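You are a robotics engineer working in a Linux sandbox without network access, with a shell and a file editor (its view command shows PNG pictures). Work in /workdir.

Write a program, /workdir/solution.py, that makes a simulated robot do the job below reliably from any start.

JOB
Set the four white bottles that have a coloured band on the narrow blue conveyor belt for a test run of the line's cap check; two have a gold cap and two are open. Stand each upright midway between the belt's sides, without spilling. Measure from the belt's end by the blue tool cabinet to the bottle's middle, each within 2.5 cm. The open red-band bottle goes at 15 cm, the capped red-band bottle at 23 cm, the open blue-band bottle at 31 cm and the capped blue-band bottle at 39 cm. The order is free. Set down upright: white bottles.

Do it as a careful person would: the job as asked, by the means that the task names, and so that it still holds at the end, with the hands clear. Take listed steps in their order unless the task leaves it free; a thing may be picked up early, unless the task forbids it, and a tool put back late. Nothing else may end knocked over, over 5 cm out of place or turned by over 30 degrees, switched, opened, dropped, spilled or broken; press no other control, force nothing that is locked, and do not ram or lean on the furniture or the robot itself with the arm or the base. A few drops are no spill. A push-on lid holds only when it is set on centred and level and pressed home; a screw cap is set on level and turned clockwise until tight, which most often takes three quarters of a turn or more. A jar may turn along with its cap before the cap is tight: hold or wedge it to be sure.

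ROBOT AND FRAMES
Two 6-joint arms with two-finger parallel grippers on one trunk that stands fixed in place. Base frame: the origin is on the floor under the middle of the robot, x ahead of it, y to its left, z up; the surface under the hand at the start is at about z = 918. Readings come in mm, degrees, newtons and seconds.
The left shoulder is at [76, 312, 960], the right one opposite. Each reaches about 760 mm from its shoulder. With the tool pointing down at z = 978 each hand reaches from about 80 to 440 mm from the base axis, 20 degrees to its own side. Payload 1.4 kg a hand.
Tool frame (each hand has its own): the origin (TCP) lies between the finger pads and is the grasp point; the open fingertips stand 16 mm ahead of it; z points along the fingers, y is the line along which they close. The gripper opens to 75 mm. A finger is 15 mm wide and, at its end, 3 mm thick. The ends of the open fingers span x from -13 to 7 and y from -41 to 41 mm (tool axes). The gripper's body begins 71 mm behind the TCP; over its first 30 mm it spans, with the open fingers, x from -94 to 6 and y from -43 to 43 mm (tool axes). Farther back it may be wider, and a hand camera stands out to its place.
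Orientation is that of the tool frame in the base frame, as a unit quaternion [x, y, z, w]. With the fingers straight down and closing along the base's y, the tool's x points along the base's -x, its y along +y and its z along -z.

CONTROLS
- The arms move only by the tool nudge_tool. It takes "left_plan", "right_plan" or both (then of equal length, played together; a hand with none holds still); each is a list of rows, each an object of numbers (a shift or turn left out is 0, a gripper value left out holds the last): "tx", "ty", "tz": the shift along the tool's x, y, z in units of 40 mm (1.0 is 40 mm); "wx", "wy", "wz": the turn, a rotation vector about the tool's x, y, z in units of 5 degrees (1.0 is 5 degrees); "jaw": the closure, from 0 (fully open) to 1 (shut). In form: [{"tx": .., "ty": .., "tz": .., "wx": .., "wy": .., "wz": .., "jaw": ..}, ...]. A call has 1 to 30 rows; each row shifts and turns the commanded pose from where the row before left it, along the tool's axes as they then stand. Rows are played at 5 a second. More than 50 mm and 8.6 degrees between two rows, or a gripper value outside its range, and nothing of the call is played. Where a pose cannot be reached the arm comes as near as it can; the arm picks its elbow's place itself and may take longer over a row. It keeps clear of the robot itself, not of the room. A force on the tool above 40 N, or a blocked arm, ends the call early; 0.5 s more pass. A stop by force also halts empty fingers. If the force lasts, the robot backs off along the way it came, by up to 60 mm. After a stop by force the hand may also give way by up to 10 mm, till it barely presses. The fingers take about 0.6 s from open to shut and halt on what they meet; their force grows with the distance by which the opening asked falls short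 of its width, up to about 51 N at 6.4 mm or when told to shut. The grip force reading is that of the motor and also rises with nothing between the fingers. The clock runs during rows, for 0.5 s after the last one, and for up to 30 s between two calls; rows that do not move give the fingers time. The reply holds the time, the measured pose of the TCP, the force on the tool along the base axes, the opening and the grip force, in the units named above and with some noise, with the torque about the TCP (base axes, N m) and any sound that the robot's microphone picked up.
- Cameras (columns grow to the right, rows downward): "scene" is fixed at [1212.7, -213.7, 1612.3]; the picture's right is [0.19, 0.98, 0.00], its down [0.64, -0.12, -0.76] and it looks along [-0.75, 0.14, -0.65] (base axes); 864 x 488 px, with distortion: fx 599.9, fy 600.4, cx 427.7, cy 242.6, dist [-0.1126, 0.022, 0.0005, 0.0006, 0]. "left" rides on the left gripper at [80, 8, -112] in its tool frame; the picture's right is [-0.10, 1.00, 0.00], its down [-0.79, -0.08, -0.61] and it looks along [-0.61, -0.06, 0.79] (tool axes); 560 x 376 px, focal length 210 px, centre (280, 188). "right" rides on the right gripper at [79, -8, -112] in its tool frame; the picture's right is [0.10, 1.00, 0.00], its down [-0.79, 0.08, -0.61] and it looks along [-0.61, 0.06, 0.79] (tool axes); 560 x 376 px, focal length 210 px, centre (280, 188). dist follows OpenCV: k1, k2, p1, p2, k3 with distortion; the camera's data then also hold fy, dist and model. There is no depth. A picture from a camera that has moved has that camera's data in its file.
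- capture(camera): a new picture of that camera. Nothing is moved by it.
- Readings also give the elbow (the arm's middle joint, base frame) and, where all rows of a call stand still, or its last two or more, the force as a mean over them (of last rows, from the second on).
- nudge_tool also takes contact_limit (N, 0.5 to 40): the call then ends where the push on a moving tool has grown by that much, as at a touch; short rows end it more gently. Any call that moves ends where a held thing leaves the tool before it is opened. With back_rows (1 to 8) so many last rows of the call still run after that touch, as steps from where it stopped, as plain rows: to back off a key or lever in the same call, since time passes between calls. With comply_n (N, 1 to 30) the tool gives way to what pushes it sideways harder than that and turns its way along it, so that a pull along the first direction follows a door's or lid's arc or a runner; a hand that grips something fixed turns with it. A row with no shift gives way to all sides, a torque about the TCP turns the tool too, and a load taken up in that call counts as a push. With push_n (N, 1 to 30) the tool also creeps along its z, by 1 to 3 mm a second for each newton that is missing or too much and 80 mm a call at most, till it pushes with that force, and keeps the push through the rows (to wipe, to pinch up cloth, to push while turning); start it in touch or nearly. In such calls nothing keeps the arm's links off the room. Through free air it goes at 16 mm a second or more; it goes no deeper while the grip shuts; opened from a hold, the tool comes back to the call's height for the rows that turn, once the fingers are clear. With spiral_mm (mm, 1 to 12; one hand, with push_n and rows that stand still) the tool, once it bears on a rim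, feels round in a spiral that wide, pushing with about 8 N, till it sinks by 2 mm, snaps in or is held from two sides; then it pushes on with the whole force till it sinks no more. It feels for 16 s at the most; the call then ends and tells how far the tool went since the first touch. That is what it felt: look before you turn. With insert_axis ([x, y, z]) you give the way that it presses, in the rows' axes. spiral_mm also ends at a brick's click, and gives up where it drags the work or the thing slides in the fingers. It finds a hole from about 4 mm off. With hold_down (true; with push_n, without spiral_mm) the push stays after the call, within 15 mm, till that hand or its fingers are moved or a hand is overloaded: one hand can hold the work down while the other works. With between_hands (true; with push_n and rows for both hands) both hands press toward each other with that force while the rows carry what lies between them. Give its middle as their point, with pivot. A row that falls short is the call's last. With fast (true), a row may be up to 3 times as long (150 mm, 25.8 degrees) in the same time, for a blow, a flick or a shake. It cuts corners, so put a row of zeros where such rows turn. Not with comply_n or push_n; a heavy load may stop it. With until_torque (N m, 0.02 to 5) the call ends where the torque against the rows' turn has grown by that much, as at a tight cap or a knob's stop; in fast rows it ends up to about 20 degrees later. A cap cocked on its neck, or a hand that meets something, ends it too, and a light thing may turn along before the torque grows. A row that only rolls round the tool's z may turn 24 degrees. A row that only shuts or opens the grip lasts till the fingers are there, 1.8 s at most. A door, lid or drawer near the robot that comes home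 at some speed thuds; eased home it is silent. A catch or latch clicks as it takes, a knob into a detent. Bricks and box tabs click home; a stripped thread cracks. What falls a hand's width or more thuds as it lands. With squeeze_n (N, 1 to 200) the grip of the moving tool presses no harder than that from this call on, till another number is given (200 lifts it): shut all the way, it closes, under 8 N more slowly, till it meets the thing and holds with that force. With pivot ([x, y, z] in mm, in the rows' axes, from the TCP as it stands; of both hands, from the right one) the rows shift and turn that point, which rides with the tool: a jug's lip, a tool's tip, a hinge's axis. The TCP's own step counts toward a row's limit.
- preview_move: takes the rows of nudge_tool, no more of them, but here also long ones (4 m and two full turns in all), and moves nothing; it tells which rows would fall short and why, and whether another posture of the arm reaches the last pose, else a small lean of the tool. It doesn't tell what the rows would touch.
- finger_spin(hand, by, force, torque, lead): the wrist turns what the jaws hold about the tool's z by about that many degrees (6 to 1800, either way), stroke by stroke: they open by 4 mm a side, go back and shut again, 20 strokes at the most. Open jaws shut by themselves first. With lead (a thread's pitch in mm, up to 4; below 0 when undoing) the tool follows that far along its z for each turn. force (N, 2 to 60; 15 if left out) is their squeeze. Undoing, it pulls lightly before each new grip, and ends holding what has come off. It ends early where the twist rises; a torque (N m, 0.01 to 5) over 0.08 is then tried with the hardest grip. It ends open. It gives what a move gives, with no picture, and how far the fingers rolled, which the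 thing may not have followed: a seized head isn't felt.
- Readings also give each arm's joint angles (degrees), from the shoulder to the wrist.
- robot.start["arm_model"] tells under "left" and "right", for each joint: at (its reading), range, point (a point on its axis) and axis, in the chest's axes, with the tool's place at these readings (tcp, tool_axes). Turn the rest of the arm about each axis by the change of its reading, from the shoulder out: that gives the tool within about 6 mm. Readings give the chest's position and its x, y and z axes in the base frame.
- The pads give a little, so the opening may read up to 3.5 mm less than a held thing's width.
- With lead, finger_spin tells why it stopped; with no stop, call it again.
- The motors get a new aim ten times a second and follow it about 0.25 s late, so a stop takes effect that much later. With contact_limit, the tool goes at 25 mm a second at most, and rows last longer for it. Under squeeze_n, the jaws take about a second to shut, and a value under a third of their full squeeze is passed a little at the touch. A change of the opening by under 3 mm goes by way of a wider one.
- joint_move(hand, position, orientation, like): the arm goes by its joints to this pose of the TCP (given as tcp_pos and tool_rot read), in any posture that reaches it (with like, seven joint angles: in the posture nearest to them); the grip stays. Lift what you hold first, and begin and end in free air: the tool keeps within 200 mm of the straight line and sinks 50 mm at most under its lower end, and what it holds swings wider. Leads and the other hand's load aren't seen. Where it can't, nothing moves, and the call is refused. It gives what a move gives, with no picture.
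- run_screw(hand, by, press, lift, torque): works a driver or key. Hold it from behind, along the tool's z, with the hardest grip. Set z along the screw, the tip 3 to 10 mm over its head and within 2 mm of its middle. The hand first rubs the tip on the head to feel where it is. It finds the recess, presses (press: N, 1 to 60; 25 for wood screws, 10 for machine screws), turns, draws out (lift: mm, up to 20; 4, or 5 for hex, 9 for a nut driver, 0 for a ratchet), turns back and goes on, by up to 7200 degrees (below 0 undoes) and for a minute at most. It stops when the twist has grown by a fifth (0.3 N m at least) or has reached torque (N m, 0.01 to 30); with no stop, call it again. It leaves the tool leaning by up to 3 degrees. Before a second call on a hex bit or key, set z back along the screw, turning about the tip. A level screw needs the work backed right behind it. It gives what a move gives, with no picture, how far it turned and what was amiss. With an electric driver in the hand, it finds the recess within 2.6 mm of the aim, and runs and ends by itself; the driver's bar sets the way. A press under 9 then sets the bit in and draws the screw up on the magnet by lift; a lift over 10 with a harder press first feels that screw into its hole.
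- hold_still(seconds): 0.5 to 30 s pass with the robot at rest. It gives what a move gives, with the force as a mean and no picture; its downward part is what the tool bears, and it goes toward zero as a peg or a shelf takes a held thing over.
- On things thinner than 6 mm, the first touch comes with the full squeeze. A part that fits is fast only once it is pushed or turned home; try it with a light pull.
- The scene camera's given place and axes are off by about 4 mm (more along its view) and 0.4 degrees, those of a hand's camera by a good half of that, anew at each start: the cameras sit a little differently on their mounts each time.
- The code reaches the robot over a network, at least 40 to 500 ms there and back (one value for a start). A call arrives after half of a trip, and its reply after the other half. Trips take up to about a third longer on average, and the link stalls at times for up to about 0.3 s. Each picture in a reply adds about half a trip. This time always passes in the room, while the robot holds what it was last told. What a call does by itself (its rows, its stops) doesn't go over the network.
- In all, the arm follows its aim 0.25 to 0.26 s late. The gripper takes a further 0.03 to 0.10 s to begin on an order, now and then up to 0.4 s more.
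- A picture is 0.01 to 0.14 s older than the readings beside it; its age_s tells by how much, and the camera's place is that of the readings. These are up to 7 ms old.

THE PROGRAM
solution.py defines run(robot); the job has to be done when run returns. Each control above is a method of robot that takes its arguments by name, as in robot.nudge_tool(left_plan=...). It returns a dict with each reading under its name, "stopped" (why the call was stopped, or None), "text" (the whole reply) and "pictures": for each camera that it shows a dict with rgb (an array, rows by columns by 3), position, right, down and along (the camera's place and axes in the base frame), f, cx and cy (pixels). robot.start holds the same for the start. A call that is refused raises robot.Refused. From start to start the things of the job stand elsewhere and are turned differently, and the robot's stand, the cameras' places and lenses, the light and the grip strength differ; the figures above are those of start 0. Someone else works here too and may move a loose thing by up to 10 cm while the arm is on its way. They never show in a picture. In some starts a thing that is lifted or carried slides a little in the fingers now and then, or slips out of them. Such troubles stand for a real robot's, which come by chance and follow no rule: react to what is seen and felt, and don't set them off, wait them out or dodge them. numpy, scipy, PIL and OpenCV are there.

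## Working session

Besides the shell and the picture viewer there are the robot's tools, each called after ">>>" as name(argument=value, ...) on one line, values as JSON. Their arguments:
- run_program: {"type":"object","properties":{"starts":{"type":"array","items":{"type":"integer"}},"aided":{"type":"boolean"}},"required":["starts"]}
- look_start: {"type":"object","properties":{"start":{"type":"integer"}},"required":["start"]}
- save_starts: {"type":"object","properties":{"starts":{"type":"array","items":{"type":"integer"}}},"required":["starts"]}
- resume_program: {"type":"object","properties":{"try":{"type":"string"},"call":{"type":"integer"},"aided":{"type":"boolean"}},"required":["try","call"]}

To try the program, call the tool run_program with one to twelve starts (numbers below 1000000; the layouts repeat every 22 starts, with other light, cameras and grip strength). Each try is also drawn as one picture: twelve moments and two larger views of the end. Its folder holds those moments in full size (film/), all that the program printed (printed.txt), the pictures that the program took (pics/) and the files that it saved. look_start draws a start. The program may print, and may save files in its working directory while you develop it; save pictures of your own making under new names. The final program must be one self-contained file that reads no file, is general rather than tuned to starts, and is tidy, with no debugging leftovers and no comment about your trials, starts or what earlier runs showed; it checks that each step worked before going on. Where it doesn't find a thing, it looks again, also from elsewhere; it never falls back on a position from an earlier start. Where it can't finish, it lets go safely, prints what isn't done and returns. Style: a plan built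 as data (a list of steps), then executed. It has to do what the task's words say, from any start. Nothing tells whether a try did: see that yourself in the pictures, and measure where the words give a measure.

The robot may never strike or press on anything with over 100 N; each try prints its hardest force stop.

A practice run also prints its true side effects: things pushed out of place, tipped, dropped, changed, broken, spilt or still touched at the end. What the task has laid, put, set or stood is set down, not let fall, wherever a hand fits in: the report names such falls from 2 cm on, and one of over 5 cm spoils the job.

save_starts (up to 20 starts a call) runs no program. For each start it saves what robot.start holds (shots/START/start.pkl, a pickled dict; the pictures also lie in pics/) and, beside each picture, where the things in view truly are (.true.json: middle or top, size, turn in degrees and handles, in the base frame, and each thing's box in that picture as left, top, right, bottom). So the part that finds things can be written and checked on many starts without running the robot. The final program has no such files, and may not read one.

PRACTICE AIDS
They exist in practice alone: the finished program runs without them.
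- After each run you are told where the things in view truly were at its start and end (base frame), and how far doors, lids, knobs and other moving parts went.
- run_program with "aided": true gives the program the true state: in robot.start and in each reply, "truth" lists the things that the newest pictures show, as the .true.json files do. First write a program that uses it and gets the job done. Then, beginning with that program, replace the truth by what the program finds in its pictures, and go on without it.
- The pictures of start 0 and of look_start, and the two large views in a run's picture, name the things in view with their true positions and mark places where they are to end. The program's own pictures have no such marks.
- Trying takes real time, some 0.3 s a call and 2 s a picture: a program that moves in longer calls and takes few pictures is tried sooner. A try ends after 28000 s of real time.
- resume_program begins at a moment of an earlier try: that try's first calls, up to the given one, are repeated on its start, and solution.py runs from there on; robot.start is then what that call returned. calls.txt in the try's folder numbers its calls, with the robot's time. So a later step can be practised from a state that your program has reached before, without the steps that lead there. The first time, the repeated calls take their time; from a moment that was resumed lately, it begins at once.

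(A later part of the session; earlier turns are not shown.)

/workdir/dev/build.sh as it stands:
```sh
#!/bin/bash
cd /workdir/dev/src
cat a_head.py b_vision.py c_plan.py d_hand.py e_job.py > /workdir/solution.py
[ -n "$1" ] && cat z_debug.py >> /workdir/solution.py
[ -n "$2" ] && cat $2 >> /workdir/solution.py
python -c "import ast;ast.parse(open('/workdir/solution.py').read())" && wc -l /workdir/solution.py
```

>>> run_program(starts=[110,111,112,114,115,118,119,120])

```text
start 110: the program ran to its end; ended at 348 s after 227 calls; force stops 0; side effects: none; picture: runs/021_start110/film.png
truly, at the start (base frame, mm): sample bottle middle [496.0, -382.0, 964.0], turned -10.0 degrees; belt's tail end top [680.0, -190.0, 920.0], turned -180.0 degrees; sample bottle middle [352.0, -215.0, 964.0], turned 12.0 degrees; reject bottle middle [394.0, -157.0, 964.0], turned -108.0 degrees; reject bottle middle [545.0, -108.0, 964.0], turned -119.0 degrees; stop gate middle [622.0, -356.0, 981.0], turned to 0.0 degrees (shut 0.0, open 90.0); gold cap middle [352.0, -215.0, 1007.0], turned 12.0 degrees; gold cap middle [394.0, -157.0, 1007.0], turned -108.0 degrees; inspection lamp switch middle [500.0, -462.0, 951.0], turned to 0.0 degrees (shut 0.0, open 90.0); speed dial middle [805.0, -325.0, 986.0], turned to 45.0 degrees (shut 0.0, open 90.0); direction switch middle [805.0, -235.0, 986.0], turned to 0.0 degrees (shut 0.0, open 90.0); microfibre cloth middle [549.0, 599.0, 893.0]; white carton middle [790.0, -530.0, 938.0], turned 177.0 degrees; stop button middle [893.0, -270.0, 982.0], slid to -0.0 (shut 0.0, open 4.0); start button middle [893.0, -335.0, 982.0], slid to -0.0 (shut 0.0, open 4.0); jog button middle [893.0, -205.0, 982.0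], slid to -0.0 (shut 0.0, open 4.0)
truly, at the end (base frame, mm): sample bottle middle [679.0, -207.0, 966.0], turned 13.0 degrees; belt's tail end top [680.0, -190.0, 920.0], turned -180.0 degrees; sample bottle middle [680.0, -290.0, 966.0], turned -62.0 degrees; reject bottle middle [683.0, -129.0, 966.0], turned -110.0 degrees; reject bottle middle [681.0, -49.0, 966.0], turned -82.0 degrees; microfibre cloth middle [549.0, 599.0, 893.0]; inspection lamp switch middle [500.0, -462.0, 951.0], turned to 0.0 degrees (shut 0.0, open 90.0); stop gate middle [622.0, -356.0, 981.0], turned to 0.0 degrees (shut 0.0, open 90.0)
truly, parts that move: stop gate turns from 0 (shut) to 90 (open) degrees: 0 at the start, 0 to 0 on the way, 0 at the end; inspection lamp switch turns from 0 (shut) to 90 (open) degrees: 0 at the start, 0 to 0 on the way, 0 at the end; speed dial turns from 0 (shut) to 90 (open) degrees: 45 at the start, 45 to 45 on the way, 45 at the end; direction switch turns from 0 (shut) to 90 (open) degrees: 0 at the start, 0 to 0 on the way, 0 at the end; stop button slides from 0 (shut) to 4 (open) mm: -0 at the start, -0 to -0 on the way, -0 at the end; start button slides from 0 (shut) to 4 (open) mm: -0 at the start, -0 to -0 on the way, -0 at the end; jog button slides from 0 (shut) to 4 (open) mm: -0 at the start, -0 to -0 on the way, -0 at the end; main switch turns from 0 (shut) to 90 (open) degrees: 90 at the start, 90 to 90 on the way, 90 at the end
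Done: the open red-band bottle at 15 cm.
Done: the capped red-band bottle at 23 cm.
Done: the open blue-band bottle at 31 cm.
Done: the capped blue-band bottle at 39 cm.
calls 227 cpu 49

start 111: the program ran to its end; ended at 474 s after 256 calls; force stops 0; side effects: none; picture: runs/021_start111/film.png
truly, at the start (base frame, mm): sample bottle middle [423.0, -357.0, 964.0], turned 95.0 degrees; belt's tail end top [680.0, -190.0, 920.0], turned -180.0 degrees; sample bottle middle [402.0, -190.0, 964.0], turned 103.0 degrees; reject bottle middle [361.0, -109.0, 964.0], turned 154.0 degrees; reject bottle middle [447.0, -48.0, 964.0], turned -29.0 degrees; gold cap middle [402.0, -190.0, 1007.0], turned 103.0 degrees; stop gate middle [622.0, -356.0, 981.0], turned to 0.0 degrees (shut 0.0, open 90.0); inspection lamp switch middle [500.0, -462.0, 951.0], turned to 0.0 degrees (shut 0.0, open 90.0); gold cap middle [361.0, -109.0, 1007.0], turned 154.0 degrees; speed dial middle [805.0, -325.0, 986.0], turned to 45.0 degrees (shut 0.0, open 90.0); direction switch middle [805.0, -235.0, 986.0], turned to 0.0 degrees (shut 0.0, open 90.0); microfibre cloth middle [549.0, 599.0, 893.0]; white carton middle [790.0, -530.0, 938.0], turned 177.0 degrees; stop button middle [893.0, -270.0, 982.0], slid to -0.0 (shut 0.0, open 4.0); start button middle [893.0, -335.0, 982.0], slid to -0.0 (shut 0.0, open 4.0); jog button middle [893.0, -205.0, 982.0], slid to -0.0 (shut 0.0, open 4.0)
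truly, at the end (base frame, mm): sample bottle middle [680.0, -209.0, 966.0], turned 113.0 degrees; belt's tail end top [680.0, -190.0, 920.0], turned -180.0 degrees; sample bottle middle [678.0, -297.0, 966.0], turned 45.0 degrees; reject bottle middle [681.0, -130.0, 966.0], turned 137.0 degrees; reject bottle middle [681.0, -54.0, 966.0], turned -64.0 degrees; microfibre cloth middle [549.0, 599.0, 893.0]; inspection lamp switch middle [500.0, -462.0, 951.0], turned to 0.0 degrees (shut 0.0, open 90.0); stop gate middle [622.0, -356.0, 981.0], turned to 0.0 degrees (shut 0.0, open 90.0)
truly, parts that move: stop gate turns from 0 (shut) to 90 (open) degrees: 0 at the start, 0 to 0 on the way, 0 at the end; inspection lamp switch turns from 0 (shut) to 90 (open) degrees: 0 at the start, 0 to 0 on the way, 0 at the end; speed dial turns from 0 (shut) to 90 (open) degrees: 45 at the start, 45 to 45 on the way, 45 at the end; direction switch turns from 0 (shut) to 90 (open) degrees: 0 at the start, 0 to 0 on the way, 0 at the end; stop button slides from 0 (shut) to 4 (open) mm: -0 at the start, -0 to -0 on the way, -0 at the end; start button slides from 0 (shut) to 4 (open) mm: -0 at the start, -0 to -0 on the way, -0 at the end; jog button slides from 0 (shut) to 4 (open) mm: -0 at the start, -0 to -0 on the way, -0 at the end; main switch turns from 0 (shut) to 90 (open) degrees: 90 at the start, 90 to 90 on the way, 90 at the end
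Done: the open red-band bottle at 15 cm.
Done: the capped red-band bottle at 23 cm.
Done: the open blue-band bottle at 31 cm.
Done: the capped blue-band bottle at 39 cm.
calls 256 cpu 52

start 112: the program ran to its end; ended at 417 s after 231 calls; force stops 0; side effects: none; picture: runs/021_start112/film.png
truly, at the start (base frame, mm): sample bottle middle [502.0, -346.0, 964.0], turned 86.0 degrees; belt's tail end top [680.0, -240.0, 920.0], turned -180.0 degrees; sample bottle middle [433.0, -170.0, 964.0], turned -166.0 degrees; reject bottle middle [395.0, -115.0, 964.0], turned -178.0 degrees; reject bottle middle [529.0, 11.0, 964.0], turned -104.0 degrees; gold cap middle [433.0, -170.0, 1007.0], turned -166.0 degrees; stop gate middle [622.0, -406.0, 981.0], turned to 0.0 degrees (shut 0.0, open 90.0); gold cap middle [395.0, -115.0, 1007.0], turned -178.0 degrees; inspection lamp switch middle [500.0, -512.0, 951.0], turned to 0.0 degrees (shut 0.0, open 90.0); microfibre cloth middle [549.0, 549.0, 893.0]; direction switch middle [805.0, -285.0, 986.0], turned to 0.0 degrees (shut 0.0, open 90.0); speed dial middle [805.0, -375.0, 986.0], turned to 45.0 degrees (shut 0.0, open 90.0); stop button middle [893.0, -320.0, 982.0], slid to -0.0 (shut 0.0, open 4.0); jog button middle [893.0, -255.0, 982.0], slid to -0.0 (shut 0.0, open 4.0); start button middle [893.0, -385.0, 982.0], slid to -0.0 (shut 0.0, open 4.0); counter reset button middle [893.0, -190.0, 982.0], slid to -0.0 (shut 0.0, open 4.0)
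truly, at the end (base frame, mm): sample bottle middle [681.0, -255.0, 966.0], turned 90.0 degrees; belt's tail end top [680.0, -240.0, 920.0], turned -180.0 degrees; sample bottle middle [679.0, -337.0, 966.0], turned 142.0 degrees; reject bottle middle [680.0, -176.0, 966.0], turned -126.0 degrees; reject bottle middle [681.0, -93.0, 966.0], turned -144.0 degrees; microfibre cloth middle [549.0, 549.0, 893.0]; inspection lamp switch middle [500.0, -512.0, 951.0], turned to 0.0 degrees (shut 0.0, open 90.0); stop gate middle [622.0, -406.0, 981.0], turned to 0.0 degrees (shut 0.0, open 90.0); main switch middle [805.0, -10.0, 985.0], turned to 90.0 degrees (shut 0.0, open 90.0)
truly, parts that move: stop gate turns from 0 (shut) to 90 (open) degrees: 0 at the start, 0 to 0 on the way, 0 at the end; inspection lamp switch turns from 0 (shut) to 90 (open) degrees: 0 at the start, 0 to 0 on the way, 0 at the end; direction switch turns from 0 (shut) to 90 (open) degrees: 0 at the start, 0 to 0 on the way, 0 at the end; speed dial turns from 0 (shut) to 90 (open) degrees: 45 at the start, 45 to 45 on the way, 45 at the end; stop button slides from 0 (shut) to 4 (open) mm: -0 at the start, -0 to -0 on the way, -0 at the end; jog button slides from 0 (shut) to 4 (open) mm: -0 at the start, -0 to -0 on the way, -0 at the end; start button slides from 0 (shut) to 4 (open) mm: -0 at the start, -0 to -0 on the way, -0 at the end; counter reset button slides from 0 (shut) to 4 (open) mm: -0 at the start, -0 to -0 on the way, -0 at the end
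Done: the open red-band bottle at 15 cm.
Done: the capped red-band bottle at 23 cm.
Done: the open blue-band bottle at 31 cm.
Done: the capped blue-band bottle at 39 cm.
calls 231 cpu 57

start 114: the program ran to its end; ended at 366 s after 228 calls; force stops 0; side effects: none; picture: runs/021_start114/film.png
truly, at the start (base frame, mm): sample bottle middle [443.0, 141.0, 964.0], turned -154.0 degrees; belt's tail end top [680.0, 210.0, 920.0], turned -180.0 degrees; sample bottle middle [369.0, 175.0, 964.0], turned -95.0 degrees; reject bottle middle [325.0, 283.0, 964.0], turned 134.0 degrees; reject bottle middle [458.0, 414.0, 964.0], turned 100.0 degrees; gold cap middle [325.0, 283.0, 1007.0], turned 134.0 degrees; gold cap middle [369.0, 175.0, 1007.0], turned -95.0 degrees; tester hood middle [463.0, -420.0, 1046.0], turned to -0.0 degrees (shut 0.0, open 95.0); sample rack middle [370.0, -625.0, 933.0], turned -180.0 degrees; test button middle [575.0, -367.0, 977.0], slid to -0.0 (shut 0.0, open 4.0); lab beaker middle [550.0, -615.0, 965.0], turned -180.0 degrees; stop gate middle [622.0, 44.0, 981.0], turned to 0.0 degrees (shut 0.0, open 90.0); inspection lamp switch middle [500.0, -62.0, 951.0], turned to 0.0 degrees (shut 0.0, open 90.0); gold cap middle [677.0, -452.0, 1009.0], turned 103.0 degrees; gold cap middle [677.0, -497.0, 1009.0], turned 74.0 degrees; white bottle middle [677.0, -452.0, 966.0], turned 103.0 degrees
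truly, at the end (base frame, mm): sample bottle middle [678.0, 190.0, 966.0], turned -130.0 degrees; belt's tail end top [680.0, 210.0, 920.0], turned -180.0 degrees; sample bottle middle [682.0, 106.0, 966.0], turned -108.0 degrees; reject bottle middle [677.0, 269.0, 966.0], turned 145.0 degrees; reject bottle middle [676.0, 350.0, 966.0], turned 65.0 degrees; tester hood middle [463.0, -420.0, 1046.0], turned to -0.0 degrees (shut 0.0, open 95.0); sample rack middle [370.0, -625.0, 933.0], turned -180.0 degrees; test button middle [575.0, -367.0, 977.0], slid to -0.0 (shut 0.0, open 4.0); lab beaker middle [550.0, -615.0, 965.0], turned -180.0 degrees; gold cap middle [677.0, -452.0, 1009.0], turned 103.0 degrees; gold cap middle [677.0, -497.0, 1009.0], turned 74.0 degrees; white bottle middle [677.0, -452.0, 966.0], turned 103.0 degrees; white bottle middle [677.0, -497.0, 966.0], turned 74.0 degrees; gold cap middle [678.0, -542.0, 1009.0], turned 146.0 degrees; check scale middle [480.0, -820.0, 927.0], turned 90.0 degrees; gold cap middle [677.0, 269.0, 1009.0], turned 145.0 degrees
truly, parts that move: tester hood turns from 0 (shut) to 95 (open) degrees: -0 at the start, -0 to -0 on the way, -0 at the end; test button slides from 0 (shut) to 4 (open) mm: -0 at the start, -0 to -0 on the way, -0 at the end; stop gate turns from 0 (shut) to 90 (open) degrees: 0 at the start, 0 to 0 on the way, 0 at the end; inspection lamp switch turns from 0 (shut) to 90 (open) degrees: 0 at the start, 0 to 0 on the way, 0 at the end; direction switch turns from 0 (shut) to 90 (open) degrees: 0 at the start, 0 to 0 on the way, 0 at the end; main switch turns from 0 (shut) to 90 (open) degrees: 90 at the start, 90 to 90 on the way, 90 at the end; speed dial turns from 0 (shut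) to 90 (open) degrees: 45 at the start, 45 to 45 on the way, 45 at the end; counter reset button slides from 0 (shut) to 4 (open) mm: -0 at the start, -0 to -0 on the way, -0 at the end
Done: the open red-band bottle at 15 cm.
Done: the capped red-band bottle at 23 cm.
Done: the open blue-band bottle at 31 cm.
Done: the capped blue-band bottle at 39 cm.
calls 228 cpu 56

start 115: the program ran to its end; ended at 395 s after 236 calls; force stops 0; side effects: none; picture: runs/021_start115/film.png
truly, at the start (base frame, mm): sample bottle middle [337.0, -585.0, 964.0], turned 95.0 degrees; belt's tail end top [559.0, -615.0, 920.0], turned 135.0 degrees; sample bottle middle [431.0, -407.0, 964.0], turned 89.0 degrees; reject bottle middle [396.0, -274.0, 964.0], turned -51.0 degrees; reject bottle middle [502.0, -358.0, 964.0], turned -8.0 degrees; gold cap middle [431.0, -407.0, 1007.0], turned 89.0 degrees; inspection lamp switch middle [239.0, -680.0, 951.0], turned to 0.0 degrees (shut 0.0, open 90.0); gold cap middle [396.0, -274.0, 1007.0], turned -51.0 degrees; stop gate middle [400.0, -692.0, 981.0], turned to 0.0 degrees (shut 0.0, open 90.0)
truly, at the end (base frame, mm): sample bottle middle [545.0, -626.0, 966.0], turned 97.0 degrees; belt's tail end top [559.0, -615.0, 920.0], turned 135.0 degrees; sample bottle middle [491.0, -686.0, 966.0], turned 33.0 degrees; reject bottle middle [607.0, -568.0, 966.0], turned -52.0 degrees; reject bottle middle [657.0, -510.0, 966.0], turned -17.0 degrees; inspection lamp switch middle [239.0, -680.0, 951.0], turned to 0.0 degrees (shut 0.0, open 90.0); stop gate middle [400.0, -692.0, 981.0], turned to 0.0 degrees (shut 0.0, open 90.0); gold cap middle [491.0, -686.0, 1009.0], turned 33.0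 degrees; gold cap middle [607.0, -568.0, 1009.0], turned -52.0 degrees
truly, parts that move: inspection lamp switch turns from 0 (shut) to 90 (open) degrees: 0 at the start, 0 to 0 on the way, 0 at the end; stop gate turns from 0 (shut) to 90 (open) degrees: 0 at the start, 0 to 0 on the way, 0 at the end; direction switch turns from 0 (shut) to 90 (open) degrees: 0 at the start, 0 to 0 on the way, 0 at the end; speed dial turns from 0 (shut) to 90 (open) degrees: 45 at the start, 45 to 45 on the way, 45 at the end; main switch turns from 0 (shut) to 90 (open) degrees: 90 at the start, 90 to 90 on the way, 90 at the end; counter reset button slides from 0 (shut) to 4 (open) mm: -0 at the start, -0 to -0 on the way, -0 at the end; jog button slides from 0 (shut) to 4 (open) mm: -0 at the start, -0 to -0 on the way, -0 at the end; carton belt switch turns from 0 (shut) to 90 (open) degrees: 0 at the start, 0 to 0 on the way, 0 at the end
Done: the open red-band bottle at 15 cm.
Done: the capped red-band bottle at 23 cm.
Done: the open blue-band bottle at 31 cm.
Done: the capped blue-band bottle at 39 cm.
calls 236 cpu 44

start 118: the program ran to its end; ended at 484 s after 254 calls; force stops 0; side effects: none; picture: runs/021_start118/film.png
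truly, at the start (base frame, mm): sample bottle middle [517.0, 228.0, 964.0], turned 62.0 degrees; belt's tail end top [680.0, 410.0, 920.0], turned -180.0 degrees; sample bottle middle [417.0, 398.0, 964.0], turned 39.0 degrees; reject bottle middle [389.0, 466.0, 964.0], turned -126.0 degrees; reject bottle middle [465.0, 578.0, 964.0], turned 9.0 degrees; gold cap middle [417.0, 398.0, 1007.0], turned 39.0 degrees; sample rack middle [370.0, -425.0, 933.0], turned -180.0 degrees; gold cap middle [389.0, 466.0, 1007.0], turned -126.0 degrees; inspection lamp switch middle [500.0, 138.0, 951.0], turned to 0.0 degrees (shut 0.0, open 90.0); check scale middle [480.0, -620.0, 927.0], turned 90.0 degrees; lab beaker middle [550.0, -415.0, 965.0], turned -180.0 degrees; stop gate middle [622.0, 244.0, 981.0], turned to 0.0 degrees (shut 0.0, open 90.0); tester hood middle [463.0, -220.0, 1046.0], turned to -0.0 degrees (shut 0.0, open 95.0); red reject tray middle [440.0, -830.0, 935.0], turned 180.0 degrees; gold cap middle [678.0, -387.0, 1009.0], turned 118.0 degrees; test button middle [575.0, -167.0, 977.0], slid to -0.0 (shut 0.0, open 4.0)
truly, at the end (base frame, mm): sample bottle middle [681.0, 392.0, 966.0], turned 74.0 degrees; belt's tail end top [680.0, 410.0, 920.0], turned -180.0 degrees; sample bottle middle [679.0, 308.0, 966.0], turned -4.0 degrees; reject bottle middle [678.0, 470.0, 966.0], turned -92.0 degrees; reject bottle middle [679.0, 550.0, 966.0], turned 32.0 degrees; sample rack middle [370.0, -425.0, 933.0], turned -180.0 degrees; check scale middle [480.0, -620.0, 927.0], turned 90.0 degrees; lab beaker middle [550.0, -415.0, 965.0], turned -180.0 degrees; tester hood middle [463.0, -220.0, 1046.0], turned to -0.0 degrees (shut 0.0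, open 95.0); inspection lamp switch middle [500.0, 138.0, 951.0], turned to 0.0 degrees (shut 0.0, open 90.0); stop gate middle [622.0, 244.0, 981.0], turned to 0.0 degrees (shut 0.0, open 90.0); red reject tray middle [440.0, -830.0, 935.0], turned 180.0 degrees; gold cap middle [678.0, -387.0, 1009.0], turned 118.0 degrees; test button middle [575.0, -167.0, 977.0], slid to -0.0 (shut 0.0, open 4.0)
truly, parts that move: inspection lamp switch turns from 0 (shut) to 90 (open) degrees: 0 at the start, 0 to 0 on the way, 0 at the end; stop gate turns from 0 (shut) to 90 (open) degrees: 0 at the start, 0 to 0 on the way, 0 at the end; tester hood turns from 0 (shut) to 95 (open) degrees: -0 at the start, -0 to -0 on the way, -0 at the end; test button slides from 0 (shut) to 4 (open) mm: -0 at the start, -0 to -0 on the way, -0 at the end; main switch turns from 0 (shut) to 90 (open) degrees: 90 at the start, 90 to 90 on the way, 90 at the end; direction switch turns from 0 (shut) to 90 (open) degrees: 0 at the start, 0 to 0 on the way, 0 at the end; emergency stop slides from 0 (shut) to 8 (open) mm: 0 at the start, 0 to 0 on the way, 0 at the end; carton belt switch turns from 0 (shut) to 90 (open) degrees: 0 at the start, 0 to 0 on the way, 0 at the end
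Looking again, as the capped red-band bottle has slid in the fingers.
Done: the open red-band bottle at 15 cm.
Done: the capped red-band bottle at 23 cm.
Done: the open blue-band bottle at 31 cm.
Done: the capped blue-band bottle at 39 cm.
calls 254 cpu 52

start 119: the program ran to its end; ended at 353 s after 243 calls; force stops 0; side effects: none; picture: runs/021_start119/film.png
truly, at the start (base frame, mm): sample bottle middle [537.0, -296.0, 964.0], turned 34.0 degrees; belt's tail end top [680.0, -190.0, 920.0], turned -180.0 degrees; sample bottle middle [397.0, -209.0, 964.0], turned -31.0 degrees; reject bottle middle [426.0, -93.0, 964.0], turned -133.0 degrees; reject bottle middle [463.0, 65.0, 964.0], turned -73.0 degrees; gold cap middle [397.0, -209.0, 1007.0], turned -31.0 degrees; stop gate middle [622.0, -356.0, 981.0], turned to 0.0 degrees (shut 0.0, open 90.0); inspection lamp switch middle [500.0, -462.0, 951.0], turned to 0.0 degrees (shut 0.0, open 90.0); gold cap middle [426.0, -93.0, 1007.0], turned -133.0 degrees; speed dial middle [805.0, -325.0, 986.0], turned to 45.0 degrees (shut 0.0, open 90.0); direction switch middle [805.0, -235.0, 986.0], turned to 0.0 degrees (shut 0.0, open 90.0); white carton middle [790.0, -530.0, 938.0], turned 177.0 degrees; stop button middle [893.0, -270.0, 982.0], slid to -0.0 (shut 0.0, open 4.0); start button middle [893.0, -335.0, 982.0], slid to -0.0 (shut 0.0, open 4.0); jog button middle [893.0, -205.0, 982.0], slid to -0.0 (shut 0.0, open 4.0); microfibre cloth middle [549.0, 599.0, 893.0]
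truly, at the end (base frame, mm): sample bottle middle [679.0, -209.0, 966.0], turned 36.0 degrees; belt's tail end top [680.0, -190.0, 920.0], turned -180.0 degrees; sample bottle middle [682.0, -289.0, 966.0], turned -74.0 degrees; reject bottle middle [677.0, -131.0, 966.0], turned -148.0 degrees; reject bottle middle [681.0, -49.0, 966.0], turned -110.0 degrees; inspection lamp switch middle [500.0, -462.0, 951.0], turned to 0.0 degrees (shut 0.0, open 90.0); microfibre cloth middle [549.0, 599.0, 893.0]; stop gate middle [622.0, -356.0, 981.0], turned to 0.0 degrees (shut 0.0, open 90.0)
truly, parts that move: stop gate turns from 0 (shut) to 90 (open) degrees: 0 at the start, 0 to 0 on the way, 0 at the end; inspection lamp switch turns from 0 (shut) to 90 (open) degrees: 0 at the start, 0 to 0 on the way, 0 at the end; speed dial turns from 0 (shut) to 90 (open) degrees: 45 at the start, 45 to 45 on the way, 45 at the end; direction switch turns from 0 (shut) to 90 (open) degrees: 0 at the start, 0 to 0 on the way, 0 at the end; stop button slides from 0 (shut) to 4 (open) mm: -0 at the start, -0 to -0 on the way, -0 at the end; start button slides from 0 (shut) to 4 (open) mm: -0 at the start, -0 to -0 on the way, -0 at the end; jog button slides from 0 (shut) to 4 (open) mm: -0 at the start, -0 to -0 on the way, -0 at the end; main switch turns from 0 (shut) to 90 (open) degrees: 90 at the start, 90 to 90 on the way, 90 at the end
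Done: the open red-band bottle at 15 cm.
Done: the capped red-band bottle at 23 cm.
Done: the open blue-band bottle at 31 cm.
Done: the capped blue-band bottle at 39 cm.
calls 243 cpu 51

start 120: the program ran to its end; ended at 309 s after 218 calls; force stops 0; side effects: none; picture: runs/021_start120/film.png
truly, at the start (base frame, mm): sample bottle middle [565.0, -284.0, 964.0], turned 116.0 degrees; belt's tail end top [680.0, -240.0, 920.0], turned -180.0 degrees; sample bottle middle [368.0, -264.0, 964.0], turned 18.0 degrees; reject bottle middle [321.0, -125.0, 964.0], turned -162.0 degrees; reject bottle middle [435.0, -48.0, 964.0], turned 43.0 degrees; gold cap middle [368.0, -264.0, 1007.0], turned 18.0 degrees; stop gate middle [622.0, -406.0, 981.0], turned to 0.0 degrees (shut 0.0, open 90.0); inspection lamp switch middle [500.0, -512.0, 951.0], turned to 0.0 degrees (shut 0.0, open 90.0); gold cap middle [321.0, -125.0, 1007.0], turned -162.0 degrees; direction switch middle [805.0, -285.0, 986.0], turned to 0.0 degrees (shut 0.0, open 90.0); speed dial middle [805.0, -375.0, 986.0], turned to 45.0 degrees (shut 0.0, open 90.0); microfibre cloth middle [549.0, 549.0, 893.0]; stop button middle [893.0, -320.0, 982.0], slid to -0.0 (shut 0.0, open 4.0); jog button middle [893.0, -255.0, 982.0], slid to -0.0 (shut 0.0, open 4.0); start button middle [893.0, -385.0, 982.0], slid to -0.0 (shut 0.0, open 4.0); white carton middle [790.0, -580.0, 938.0], turned 177.0 degrees
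truly, at the end (base frame, mm): sample bottle middle [683.0, -253.0, 966.0], turned 116.0 degrees; belt's tail end top [680.0, -240.0, 920.0], turned -180.0 degrees; sample bottle middle [678.0, -336.0, 966.0], turned 20.0 degrees; reject bottle middle [677.0, -178.0, 966.0], turned 175.0 degrees; reject bottle middle [680.0, -96.0, 966.0], turned 3.0 degrees; microfibre cloth middle [549.0, 549.0, 893.0]; inspection lamp switch middle [500.0, -512.0, 951.0], turned to 0.0 degrees (shut 0.0, open 90.0); stop gate middle [622.0, -406.0, 981.0], turned to 0.0 degrees (shut 0.0, open 90.0)
truly, parts that move: stop gate turns from 0 (shut) to 90 (open) degrees: 0 at the start, 0 to 0 on the way, 0 at the end; inspection lamp switch turns from 0 (shut) to 90 (open) degrees: 0 at the start, 0 to 0 on the way, 0 at the end; direction switch turns from 0 (shut) to 90 (open) degrees: 0 at the start, 0 to 0 on the way, 0 at the end; speed dial turns from 0 (shut) to 90 (open) degrees: 45 at the start, 45 to 45 on the way, 45 at the end; stop button slides from 0 (shut) to 4 (open) mm: -0 at the start, -0 to -0 on the way, -0 at the end; jog button slides from 0 (shut) to 4 (open) mm: -0 at the start, -0 to -0 on the way, -0 at the end; start button slides from 0 (shut) to 4 (open) mm: -0 at the start, -0 to -0 on the way, -0 at the end; counter reset button slides from 0 (shut) to 4 (open) mm: -0 at the start, -0 to -0 on the way, -0 at the end
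Done: the open red-band bottle at 15 cm.
Done: the capped red-band bottle at 23 cm.
Done: the open blue-band bottle at 31 cm.
Done: the capped blue-band bottle at 39 cm.
calls 218 cpu 46
```

```bash
cd /workdir; cp -r dev/src dev/src_v4; dev/build.sh; awk 'length>120' solution.py; grep -nE "open\(|pickle|truth|development|_P\(|import |start[0-9]|trial|TODO" solution.py; echo; grep -nE "#" solution.py | cut -c1-150; md5sum solution.py
```

```text
1319 /workdir/solution.py
10:import functools
11:import itertools
12:from collections import Counter, namedtuple
14:import cv2
15:import numpy as np
16:from scipy import ndimage
17:from scipy.spatial.transform import Rotation

19:# ---------------------------------------------------------------- the job and its things
30:LABEL, BAND = (7.0, 67.6), (24.2, 38.2)     # lower and upper edge, above the bottle's foot
80:# ---------------------------------------------------------------- pictures
94:        if len(plain) > 1000:                                   # most of the room is grey
213:# ---------------------------------------------------------------- bottles in a picture
216:LEAST_TINT = {"red": 0.03, "blue": 0.22}                        # light in the shade is bluish
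285:    state = np.array([0, 0, foot[2] - level, 0, 0, 0])          # shift, tilt, glare of the white
337:# ---------------------------------------------------------------- the belt in a picture
339:BELT_FLANK = 1.5                # how much of its thickness the belt shows on the side that faces a camera
347:    best_count, best = 700, None                                # 700 cells are 20 cm of belt
362:    state, middle = np.zeros(3), np.mean(along)                 # across, yaw, glare
389:    slope = min(np.arctan2(camera[2] - BELT_Z, camera[0] - along[first]), 1.3)  # the ray grazes the roller
403:# ---------------------------------------------------------------- the arm and its surroundings
405:# A stance is the row [x, y, z, yaw, pitch]: the TCP, and the way the fingers point while they
406:# close along a level line. Pitch counts downwards.
412:LONGEST_STRETCH = 513.0         # from shoulder to wrist, a little short of a straight arm
413:ELBOW = 4                       # the elbow's place among the links' spheres
416:# The conveyor station's fixed parts, as boxes in the belt's frame: u from, u to, v from, v to, top.
559:# ---------------------------------------------------------------- planning
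561:Move = namedtuple("Move", "kind grip pick place spot")  # spot: where it goes, in the belt's frame
562:Grip = namedtuple("Grip", "height depth steepest cost")  # depth: how far the TCP passes the bottle's axis
564:# The camera hangs under the hand, so the flat hand of a long reach has to take a bottle high up.
571:# The goals count from where the belt's flat top ends, but the belt reaches 2 cm farther round its
572:# roller. The first aim suits both measures; the others, given with their cost, save reach.
650:        for end, corner in ((start, corners[1]), (goal, corners[3])):   # the arm reaches less far higher up
719:# ---------------------------------------------------------------- moving the hand
729:BRISK, CAREFUL, SLOW = 26.0, 14.0, 6.0                  # the most that one row shifts the hand
769:            self.command = self.reading                 # the robot goes on from where it has got to
835:            self.play(REST * 4)                         # the arm was still swinging
853:        for width in np.array([4.0, 2.5, 1.5]) * self.offset_spread:    # a thing that was moved drops out
862:# ---------------------------------------------------------------- the job
864:Held = namedtuple("Held", "kind foot axis")             # the bottle in the hand, in the tool frame
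866:# A lookout faces the point (u, v), with the TCP this far from the arm's base, this high and this steep.
870:ABOVE_BOTTLES = TABLE_Z + BOTTLE_HEIGHT + 45            # a height of the TCP
871:CLOSE_RANGE = 260.0                                     # within it the hand sees better than the scene camera
874:RIM_TOUCH = 0.5                                         # a held bottle leans a little and lands on its rim
917:        self.sides_known = self.end_known = False       # of the belt, among the scene camera's places
920:        self.creep = 2.0                                # the arm stretches as it is relieved of its weight
922:    # -------- seeing
961:        changes = grid(np.arange(-24, 25, 6), np.arange(-51, 10, 3), np.arange(-9, 10, 3))  # tilt, slide, depth
1009:    # -------- getting about
1054:    # -------- handling the held bottle
1088:        pressed = 0.0                                   # how far the command has sunk without the hand
1136:    # -------- steps: getting the picture
1145:            if not in_scene:                            # the scene camera knows its heading better than a hand
1200:    # -------- steps: moving one bottle
1f8ebd98b973f28a7587f50541bbedbd  solution.py
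```

>>> run_program(starts=[122,124,125,126,127,128])

```text
start 122: the program ran to its end; ended at 327 s after 220 calls; force stops 0; side effects: none; picture: runs/022_start122/film.png
truly, at the start (base frame, mm): sample bottle middle [491.0, -459.0, 964.0], turned -158.0 degrees; belt's tail end top [680.0, -290.0, 920.0], turned -180.0 degrees; sample bottle middle [420.0, -283.0, 964.0], turned -159.0 degrees; reject bottle middle [318.0, -176.0, 964.0], turned -29.0 degrees; reject bottle middle [498.0, -130.0, 964.0], turned -119.0 degrees; gold cap middle [420.0, -283.0, 1007.0], turned -159.0 degrees; stop gate middle [622.0, -456.0, 981.0], turned to 0.0 degrees (shut 0.0, open 90.0); gold cap middle [318.0, -176.0, 1007.0], turned -29.0 degrees; inspection lamp switch middle [500.0, -562.0, 951.0], turned to 0.0 degrees (shut 0.0, open 90.0); direction switch middle [805.0, -335.0, 986.0], turned to 0.0 degrees (shut 0.0, open 90.0); speed dial middle [805.0, -425.0, 986.0], turned to 45.0 degrees (shut 0.0, open 90.0); microfibre cloth middle [549.0, 499.0, 893.0]; main switch middle [805.0, -60.0, 985.0], turned to 90.0 degrees (shut 0.0, open 90.0); jog button middle [893.0, -305.0, 982.0], slid to -0.0 (shut 0.0, open 4.0); counter reset button middle [893.0, -240.0, 982.0], slid to -0.0 (shut 0.0, open 4.0); stop button middle [893.0, -370.0, 982.0], slid to -0.0 (shut 0.0, open 4.0)
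truly, at the end (base frame, mm): sample bottle middle [679.0, -302.0, 966.0], turned -139.0 degrees; belt's tail end top [680.0, -290.0, 920.0], turned -180.0 degrees; sample bottle middle [679.0, -387.0, 966.0], turned 149.0 degrees; reject bottle middle [680.0, -224.0, 966.0], turned -35.0 degrees; reject bottle middle [681.0, -143.0, 966.0], turned -133.0 degrees; microfibre cloth middle [549.0, 499.0, 893.0]; inspection lamp switch middle [500.0, -562.0, 951.0], turned to 0.0 degrees (shut 0.0, open 90.0); stop gate middle [622.0, -456.0, 981.0], turned to 0.0 degrees (shut 0.0, open 90.0)
truly, parts that move: stop gate turns from 0 (shut) to 90 (open) degrees: 0 at the start, 0 to 0 on the way, 0 at the end; inspection lamp switch turns from 0 (shut) to 90 (open) degrees: 0 at the start, 0 to 0 on the way, 0 at the end; direction switch turns from 0 (shut) to 90 (open) degrees: 0 at the start, 0 to 0 on the way, 0 at the end; speed dial turns from 0 (shut) to 90 (open) degrees: 45 at the start, 45 to 45 on the way, 45 at the end; main switch turns from 0 (shut) to 90 (open) degrees: 90 at the start, 90 to 90 on the way, 90 at the end; jog button slides from 0 (shut) to 4 (open) mm: -0 at the start, -0 to -0 on the way, -0 at the end; counter reset button slides from 0 (shut) to 4 (open) mm: -0 at the start, -0 to -0 on the way, -0 at the end; stop button slides from 0 (shut) to 4 (open) mm: -0 at the start, -0 to -0 on the way, -0 at the end
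Done: the open red-band bottle at 15 cm.
Done: the capped red-band bottle at 23 cm.
Done: the open blue-band bottle at 31 cm.
Done: the capped blue-band bottle at 39 cm.

start 124: the program ran to its end; ended at 435 s after 279 calls; force stops 0; side effects: none; picture: runs/022_start124/film.png
truly, at the start (base frame, mm): sample bottle middle [410.0, -369.0, 964.0], turned -140.0 degrees; belt's tail end top [680.0, -190.0, 920.0], turned -180.0 degrees; sample bottle middle [385.0, -267.0, 964.0], turned 133.0 degrees; reject bottle middle [327.0, -172.0, 964.0], turned 57.0 degrees; reject bottle middle [454.0, -65.0, 964.0], turned -71.0 degrees; gold cap middle [385.0, -267.0, 1007.0], turned 133.0 degrees; stop gate middle [622.0, -356.0, 981.0], turned to 0.0 degrees (shut 0.0, open 90.0); inspection lamp switch middle [500.0, -462.0, 951.0], turned to 0.0 degrees (shut 0.0, open 90.0); gold cap middle [327.0, -172.0, 1007.0], turned 57.0 degrees; speed dial middle [805.0, -325.0, 986.0], turned to 45.0 degrees (shut 0.0, open 90.0); direction switch middle [805.0, -235.0, 986.0], turned to 0.0 degrees (shut 0.0, open 90.0); microfibre cloth middle [549.0, 599.0, 893.0]; white carton middle [790.0, -530.0, 938.0], turned 177.0 degrees; start button middle [893.0, -335.0, 982.0], slid to -0.0 (shut 0.0, open 4.0); stop button middle [893.0, -270.0, 982.0], slid to -0.0 (shut 0.0, open 4.0); jog button middle [893.0, -205.0, 982.0], slid to -0.0 (shut 0.0, open 4.0)
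truly, at the end (base frame, mm): sample bottle middle [676.0, -206.0, 966.0], turned -88.0 degrees; belt's tail end top [680.0, -190.0, 920.0], turned -180.0 degrees; sample bottle middle [678.0, -286.0, 966.0], turned 99.0 degrees; reject bottle middle [677.0, -126.0, 966.0], turned 54.0 degrees; reject bottle middle [679.0, -46.0, 966.0], turned -54.0 degrees; microfibre cloth middle [549.0, 599.0, 893.0]; inspection lamp switch middle [500.0, -462.0, 951.0], turned to 0.0 degrees (shut 0.0, open 90.0); stop gate middle [622.0, -356.0, 981.0], turned to 0.0 degrees (shut 0.0, open 90.0)
truly, parts that move: stop gate turns from 0 (shut) to 90 (open) degrees: 0 at the start, 0 to 0 on the way, 0 at the end; inspection lamp switch turns from 0 (shut) to 90 (open) degrees: 0 at the start, 0 to 0 on the way, 0 at the end; speed dial turns from 0 (shut) to 90 (open) degrees: 45 at the start, 45 to 45 on the way, 45 at the end; direction switch turns from 0 (shut) to 90 (open) degrees: 0 at the start, 0 to 0 on the way, 0 at the end; start button slides from 0 (shut) to 4 (open) mm: -0 at the start, -0 to -0 on the way, -0 at the end; stop button slides from 0 (shut) to 4 (open) mm: -0 at the start, -0 to -0 on the way, -0 at the end; jog button slides from 0 (shut) to 4 (open) mm: -0 at the start, -0 to -0 on the way, -0 at the end; main switch turns from 0 (shut) to 90 (open) degrees: 90 at the start, 90 to 90 on the way, 90 at the end
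Done: the open red-band bottle at 15 cm.
Done: the capped red-band bottle at 23 cm.
Done: the open blue-band bottle at 31 cm.
Done: the capped blue-band bottle at 39 cm.

start 125: the program ran to its end; ended at 362 s after 219 calls; force stops 0; side effects: none; picture: runs/022_start125/film.png
truly, at the start (base frame, mm): sample bottle middle [434.0, -354.0, 964.0], turned -161.0 degrees; belt's tail end top [680.0, -240.0, 920.0], turned -180.0 degrees; sample bottle middle [390.0, -214.0, 964.0], turned -63.0 degrees; reject bottle middle [388.0, -110.0, 964.0], turned 117.0 degrees; reject bottle middle [590.0, -69.0, 964.0], turned -48.0 degrees; gold cap middle [390.0, -214.0, 1007.0], turned -63.0 degrees; stop gate middle [622.0, -406.0, 981.0], turned to 0.0 degrees (shut 0.0, open 90.0); gold cap middle [388.0, -110.0, 1007.0], turned 117.0 degrees; inspection lamp switch middle [500.0, -512.0, 951.0], turned to 0.0 degrees (shut 0.0, open 90.0); direction switch middle [805.0, -285.0, 986.0], turned to 0.0 degrees (shut 0.0, open 90.0); speed dial middle [805.0, -375.0, 986.0], turned to 45.0 degrees (shut 0.0, open 90.0); microfibre cloth middle [549.0, 549.0, 893.0]; main switch middle [805.0, -10.0, 985.0], turned to 90.0 degrees (shut 0.0, open 90.0); stop button middle [893.0, -320.0, 982.0], slid to -0.0 (shut 0.0, open 4.0); jog button middle [893.0, -255.0, 982.0], slid to -0.0 (shut 0.0, open 4.0); start button middle [893.0, -385.0, 982.0], slid to -0.0 (shut 0.0, open 4.0)
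truly, at the end (base frame, mm): sample bottle middle [681.0, -253.0, 966.0], turned -157.0 degrees; belt's tail end top [680.0, -240.0, 920.0], turned -180.0 degrees; sample bottle middle [681.0, -334.0, 966.0], turned -110.0 degrees; reject bottle middle [680.0, -177.0, 966.0], turned 111.0 degrees; reject bottle middle [682.0, -94.0, 966.0], turned -65.0 degrees; microfibre cloth middle [549.0, 549.0, 893.0]; main switch middle [805.0, -10.0, 985.0], turned to 90.0 degrees (shut 0.0, open 90.0); inspection lamp switch middle [500.0, -512.0, 951.0], turned to 0.0 degrees (shut 0.0, open 90.0); gold cap middle [680.0, -177.0, 1009.0], turned 111.0 degrees; stop gate middle [622.0, -406.0, 981.0], turned to 0.0 degrees (shut 0.0, open 90.0)
truly, parts that move: stop gate turns from 0 (shut) to 90 (open) degrees: 0 at the start, 0 to 0 on the way, 0 at the end; inspection lamp switch turns from 0 (shut) to 90 (open) degrees: 0 at the start, 0 to 0 on the way, 0 at the end; direction switch turns from 0 (shut) to 90 (open) degrees: 0 at the start, 0 to 0 on the way, 0 at the end; speed dial turns from 0 (shut) to 90 (open) degrees: 45 at the start, 45 to 45 on the way, 45 at the end; main switch turns from 0 (shut) to 90 (open) degrees: 90 at the start, 90 to 90 on the way, 90 at the end; stop button slides from 0 (shut) to 4 (open) mm: -0 at the start, -0 to -0 on the way, -0 at the end; jog button slides from 0 (shut) to 4 (open) mm: -0 at the start, -0 to -0 on the way, -0 at the end; start button slides from 0 (shut) to 4 (open) mm: -0 at the start, -0 to -0 on the way, -0 at the end
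Done: the open red-band bottle at 15 cm.
Done: the capped red-band bottle at 23 cm.
Done: the open blue-band bottle at 31 cm.
Done: the capped blue-band bottle at 39 cm.

start 126: the program ran to its end; ended at 439 s after 278 calls; force stops 0; side effects: none; picture: runs/022_start126/film.png
truly, at the start (base frame, mm): sample bottle middle [521.0, -348.0, 964.0], turned -35.0 degrees; belt's tail end top [680.0, -190.0, 920.0], turned -180.0 degrees; sample bottle middle [317.0, -249.0, 964.0], turned -90.0 degrees; reject bottle middle [376.0, -114.0, 964.0], turned -179.0 degrees; reject bottle middle [549.0, -21.0, 964.0], turned -28.0 degrees; stop gate middle [622.0, -356.0, 981.0], turned to 0.0 degrees (shut 0.0, open 90.0); inspection lamp switch middle [500.0, -462.0, 951.0], turned to 0.0 degrees (shut 0.0, open 90.0); gold cap middle [317.0, -249.0, 1007.0], turned -90.0 degrees; gold cap middle [376.0, -114.0, 1007.0], turned -179.0 degrees; speed dial middle [805.0, -325.0, 986.0], turned to 45.0 degrees (shut 0.0, open 90.0); direction switch middle [805.0, -235.0, 986.0], turned to 0.0 degrees (shut 0.0, open 90.0); microfibre cloth middle [549.0, 599.0, 893.0]; white carton middle [790.0, -530.0, 938.0], turned 177.0 degrees; stop button middle [893.0, -270.0, 982.0], slid to -0.0 (shut 0.0, open 4.0); start button middle [893.0, -335.0, 982.0], slid to -0.0 (shut 0.0, open 4.0); jog button middle [893.0, -205.0, 982.0], slid to -0.0 (shut 0.0, open 4.0)
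truly, at the end (base frame, mm): sample bottle middle [684.0, -208.0, 966.0], turned -38.0 degrees; belt's tail end top [680.0, -190.0, 920.0], turned -180.0 degrees; sample bottle middle [680.0, -288.0, 966.0], turned -110.0 degrees; reject bottle middle [681.0, -130.0, 966.0], turned 170.0 degrees; reject bottle middle [681.0, -46.0, 966.0], turned -48.0 degrees; microfibre cloth middle [549.0, 599.0, 893.0]; inspection lamp switch middle [500.0, -462.0, 951.0], turned to 0.0 degrees (shut 0.0, open 90.0); stop gate middle [622.0, -356.0, 981.0], turned to 0.0 degrees (shut 0.0, open 90.0)
truly, parts that move: stop gate turns from 0 (shut) to 90 (open) degrees: 0 at the start, 0 to 0 on the way, 0 at the end; inspection lamp switch turns from 0 (shut) to 90 (open) degrees: 0 at the start, 0 to 0 on the way, 0 at the end; speed dial turns from 0 (shut) to 90 (open) degrees: 45 at the start, 45 to 45 on the way, 45 at the end; direction switch turns from 0 (shut) to 90 (open) degrees: 0 at the start, 0 to 0 on the way, 0 at the end; stop button slides from 0 (shut) to 4 (open) mm: -0 at the start, -0 to -0 on the way, -0 at the end; start button slides from 0 (shut) to 4 (open) mm: -0 at the start, -0 to -0 on the way, -0 at the end; jog button slides from 0 (shut) to 4 (open) mm: -0 at the start, -0 to -0 on the way, -0 at the end; main switch turns from 0 (shut) to 90 (open) degrees: 90 at the start, 90 to 90 on the way, 90 at the end
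Looking again, as the open blue-band bottle has slid in the fingers.
Done: the open red-band bottle at 15 cm.
Done: the capped red-band bottle at 23 cm.
Done: the open blue-band bottle at 31 cm.
Done: the capped blue-band bottle at 39 cm.

start 127: the program ran to its end; ended at 361 s after 229 calls; force stops 0; side effects: none; picture: runs/022_start127/film.png
truly, at the start (base frame, mm): sample bottle middle [468.0, -311.0, 964.0], turned -84.0 degrees; belt's tail end top [680.0, -290.0, 920.0], turned -180.0 degrees; sample bottle middle [355.0, -254.0, 964.0], turned 78.0 degrees; reject bottle middle [442.0, -232.0, 964.0], turned -178.0 degrees; reject bottle middle [553.0, -72.0, 964.0], turned 89.0 degrees; gold cap middle [442.0, -232.0, 1007.0], turned -178.0 degrees; gold cap middle [355.0, -254.0, 1007.0], turned 78.0 degrees; stop gate middle [622.0, -456.0, 981.0], turned to 0.0 degrees (shut 0.0, open 90.0); inspection lamp switch middle [500.0, -562.0, 951.0], turned to 0.0 degrees (shut 0.0, open 90.0); direction switch middle [805.0, -335.0, 986.0], turned to 0.0 degrees (shut 0.0, open 90.0); speed dial middle [805.0, -425.0, 986.0], turned to 45.0 degrees (shut 0.0, open 90.0); microfibre cloth middle [549.0, 499.0, 893.0]; main switch middle [805.0, -60.0, 985.0], turned to 90.0 degrees (shut 0.0, open 90.0); jog button middle [893.0, -305.0, 982.0], slid to -0.0 (shut 0.0, open 4.0); counter reset button middle [893.0, -240.0, 982.0], slid to -0.0 (shut 0.0, open 4.0); stop button middle [893.0, -370.0, 982.0], slid to -0.0 (shut 0.0, open 4.0)
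truly, at the end (base frame, mm): sample bottle middle [681.0, -305.0, 966.0], turned -83.0 degrees; belt's tail end top [680.0, -290.0, 920.0], turned -180.0 degrees; sample bottle middle [680.0, -389.0, 966.0], turned 31.0 degrees; reject bottle middle [683.0, -227.0, 966.0], turned -118.0 degrees; reject bottle middle [678.0, -149.0, 966.0], turned 72.0 degrees; microfibre cloth middle [549.0, 499.0, 893.0]; inspection lamp switch middle [500.0, -562.0, 951.0], turned to 0.0 degrees (shut 0.0, open 90.0); stop gate middle [622.0, -456.0, 981.0], turned to 0.0 degrees (shut 0.0, open 90.0); gold cap middle [683.0, -227.0, 1009.0], turned -118.0 degrees
truly, parts that move: stop gate turns from 0 (shut) to 90 (open) degrees: 0 at the start, 0 to 0 on the way, 0 at the end; inspection lamp switch turns from 0 (shut) to 90 (open) degrees: 0 at the start, 0 to 0 on the way, 0 at the end; direction switch turns from 0 (shut) to 90 (open) degrees: 0 at the start, 0 to 0 on the way, 0 at the end; speed dial turns from 0 (shut) to 90 (open) degrees: 45 at the start, 45 to 45 on the way, 45 at the end; main switch turns from 0 (shut) to 90 (open) degrees: 90 at the start, 90 to 90 on the way, 90 at the end; jog button slides from 0 (shut) to 4 (open) mm: -0 at the start, -0 to -0 on the way, -0 at the end; counter reset button slides from 0 (shut) to 4 (open) mm: -0 at the start, -0 to -0 on the way, -0 at the end; stop button slides from 0 (shut) to 4 (open) mm: -0 at the start, -0 to -0 on the way, -0 at the end
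Done: the open red-band bottle at 15 cm.
Done: the capped red-band bottle at 23 cm.
Done: the open blue-band bottle at 31 cm.
Done: the capped blue-band bottle at 39 cm.

start 128: the program ran to its end; ended at 348 s after 240 calls; force stops 0; side effects: none; picture: runs/022_start128/film.png
truly, at the start (base frame, mm): sample bottle middle [549.0, 303.0, 964.0], turned 170.0 degrees; belt's tail end top [680.0, 410.0, 920.0], turned -180.0 degrees; sample bottle middle [423.0, 415.0, 964.0], turned -65.0 degrees; reject bottle middle [446.0, 589.0, 964.0], turned 113.0 degrees; reject bottle middle [537.0, 651.0, 964.0], turned -30.0 degrees; gold cap middle [423.0, 415.0, 1007.0], turned -65.0 degrees; sample rack middle [370.0, -425.0, 933.0], turned -180.0 degrees; inspection lamp switch middle [500.0, 138.0, 951.0], turned to 0.0 degrees (shut 0.0, open 90.0); check scale middle [480.0, -620.0, 927.0], turned 90.0 degrees; gold cap middle [446.0, 589.0, 1007.0], turned 113.0 degrees; stop gate middle [622.0, 244.0, 981.0], turned to 0.0 degrees (shut 0.0, open 90.0); lab beaker middle [550.0, -415.0, 965.0], turned -180.0 degrees; tester hood middle [463.0, -220.0, 1046.0], turned to -0.0 degrees (shut 0.0, open 95.0); check scale tare button middle [566.0, -565.0, 937.0], slid to -0.0 (shut 0.0, open 2.0); red reject tray middle [440.0, -830.0, 935.0], turned 180.0 degrees; gold cap middle [678.0, -477.0, 1009.0], turned 93.0 degrees
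truly, at the end (base frame, mm): sample bottle middle [678.0, 392.0, 966.0], turned 172.0 degrees; belt's tail end top [680.0, 410.0, 920.0], turned -180.0 degrees; sample bottle middle [679.0, 312.0, 966.0], turned -110.0 degrees; reject bottle middle [679.0, 471.0, 966.0], turned 91.0 degrees; reject bottle middle [681.0, 555.0, 966.0], turned -70.0 degrees; sample rack middle [370.0, -425.0, 933.0], turned -180.0 degrees; check scale middle [480.0, -620.0, 927.0], turned 90.0 degrees; lab beaker middle [550.0, -415.0, 965.0], turned -180.0 degrees; tester hood middle [463.0, -220.0, 1046.0], turned to -0.0 degrees (shut 0.0, open 95.0); check scale tare button middle [566.0, -565.0, 937.0], slid to -0.0 (shut 0.0, open 2.0); inspection lamp switch middle [500.0, 138.0, 951.0], turned to 0.0 degrees (shut 0.0, open 90.0); stop gate middle [622.0, 244.0, 981.0], turned to 0.0 degrees (shut 0.0, open 90.0); red reject tray middle [440.0, -830.0, 935.0], turned 180.0 degrees; gold cap middle [678.0, -477.0, 1009.0], turned 93.0 degrees; gold cap middle [678.0, -432.0, 1009.0], turned 34.0 degrees; gold cap middle [678.0, -522.0, 1009.0], turned 117.0 degrees
truly, parts that move: inspection lamp switch turns from 0 (shut) to 90 (open) degrees: 0 at the start, 0 to 0 on the way, 0 at the end; stop gate turns from 0 (shut) to 90 (open) degrees: 0 at the start, 0 to 0 on the way, 0 at the end; tester hood turns from 0 (shut) to 95 (open) degrees: -0 at the start, -0 to -0 on the way, -0 at the end; check scale tare button slides from 0 (shut) to 2 (open) mm: -0 at the start, -0 to -0 on the way, -0 at the end; direction switch turns from 0 (shut) to 90 (open) degrees: 0 at the start, 0 to 0 on the way, 0 at the end; speed dial turns from 0 (shut) to 90 (open) degrees: 45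 at the start, 45 to 45 on the way, 45 at the end; main switch turns from 0 (shut) to 90 (open) degrees: 90 at the start, 90 to 90 on the way, 90 at the end; jog button slides from 0 (shut) to 4 (open) mm: -0 at the start, -0 to -0 on the way, -0 at the end
Done: the open red-band bottle at 15 cm.
Done: the capped red-band bottle at 23 cm.
Done: the open blue-band bottle at 31 cm.
Done: the capped blue-band bottle at 39 cm.
```

```bash
cd /workdir; md5sum solution.py
```

```text
1f8ebd98b973f28a7587f50541bbedbd  solution.py
```

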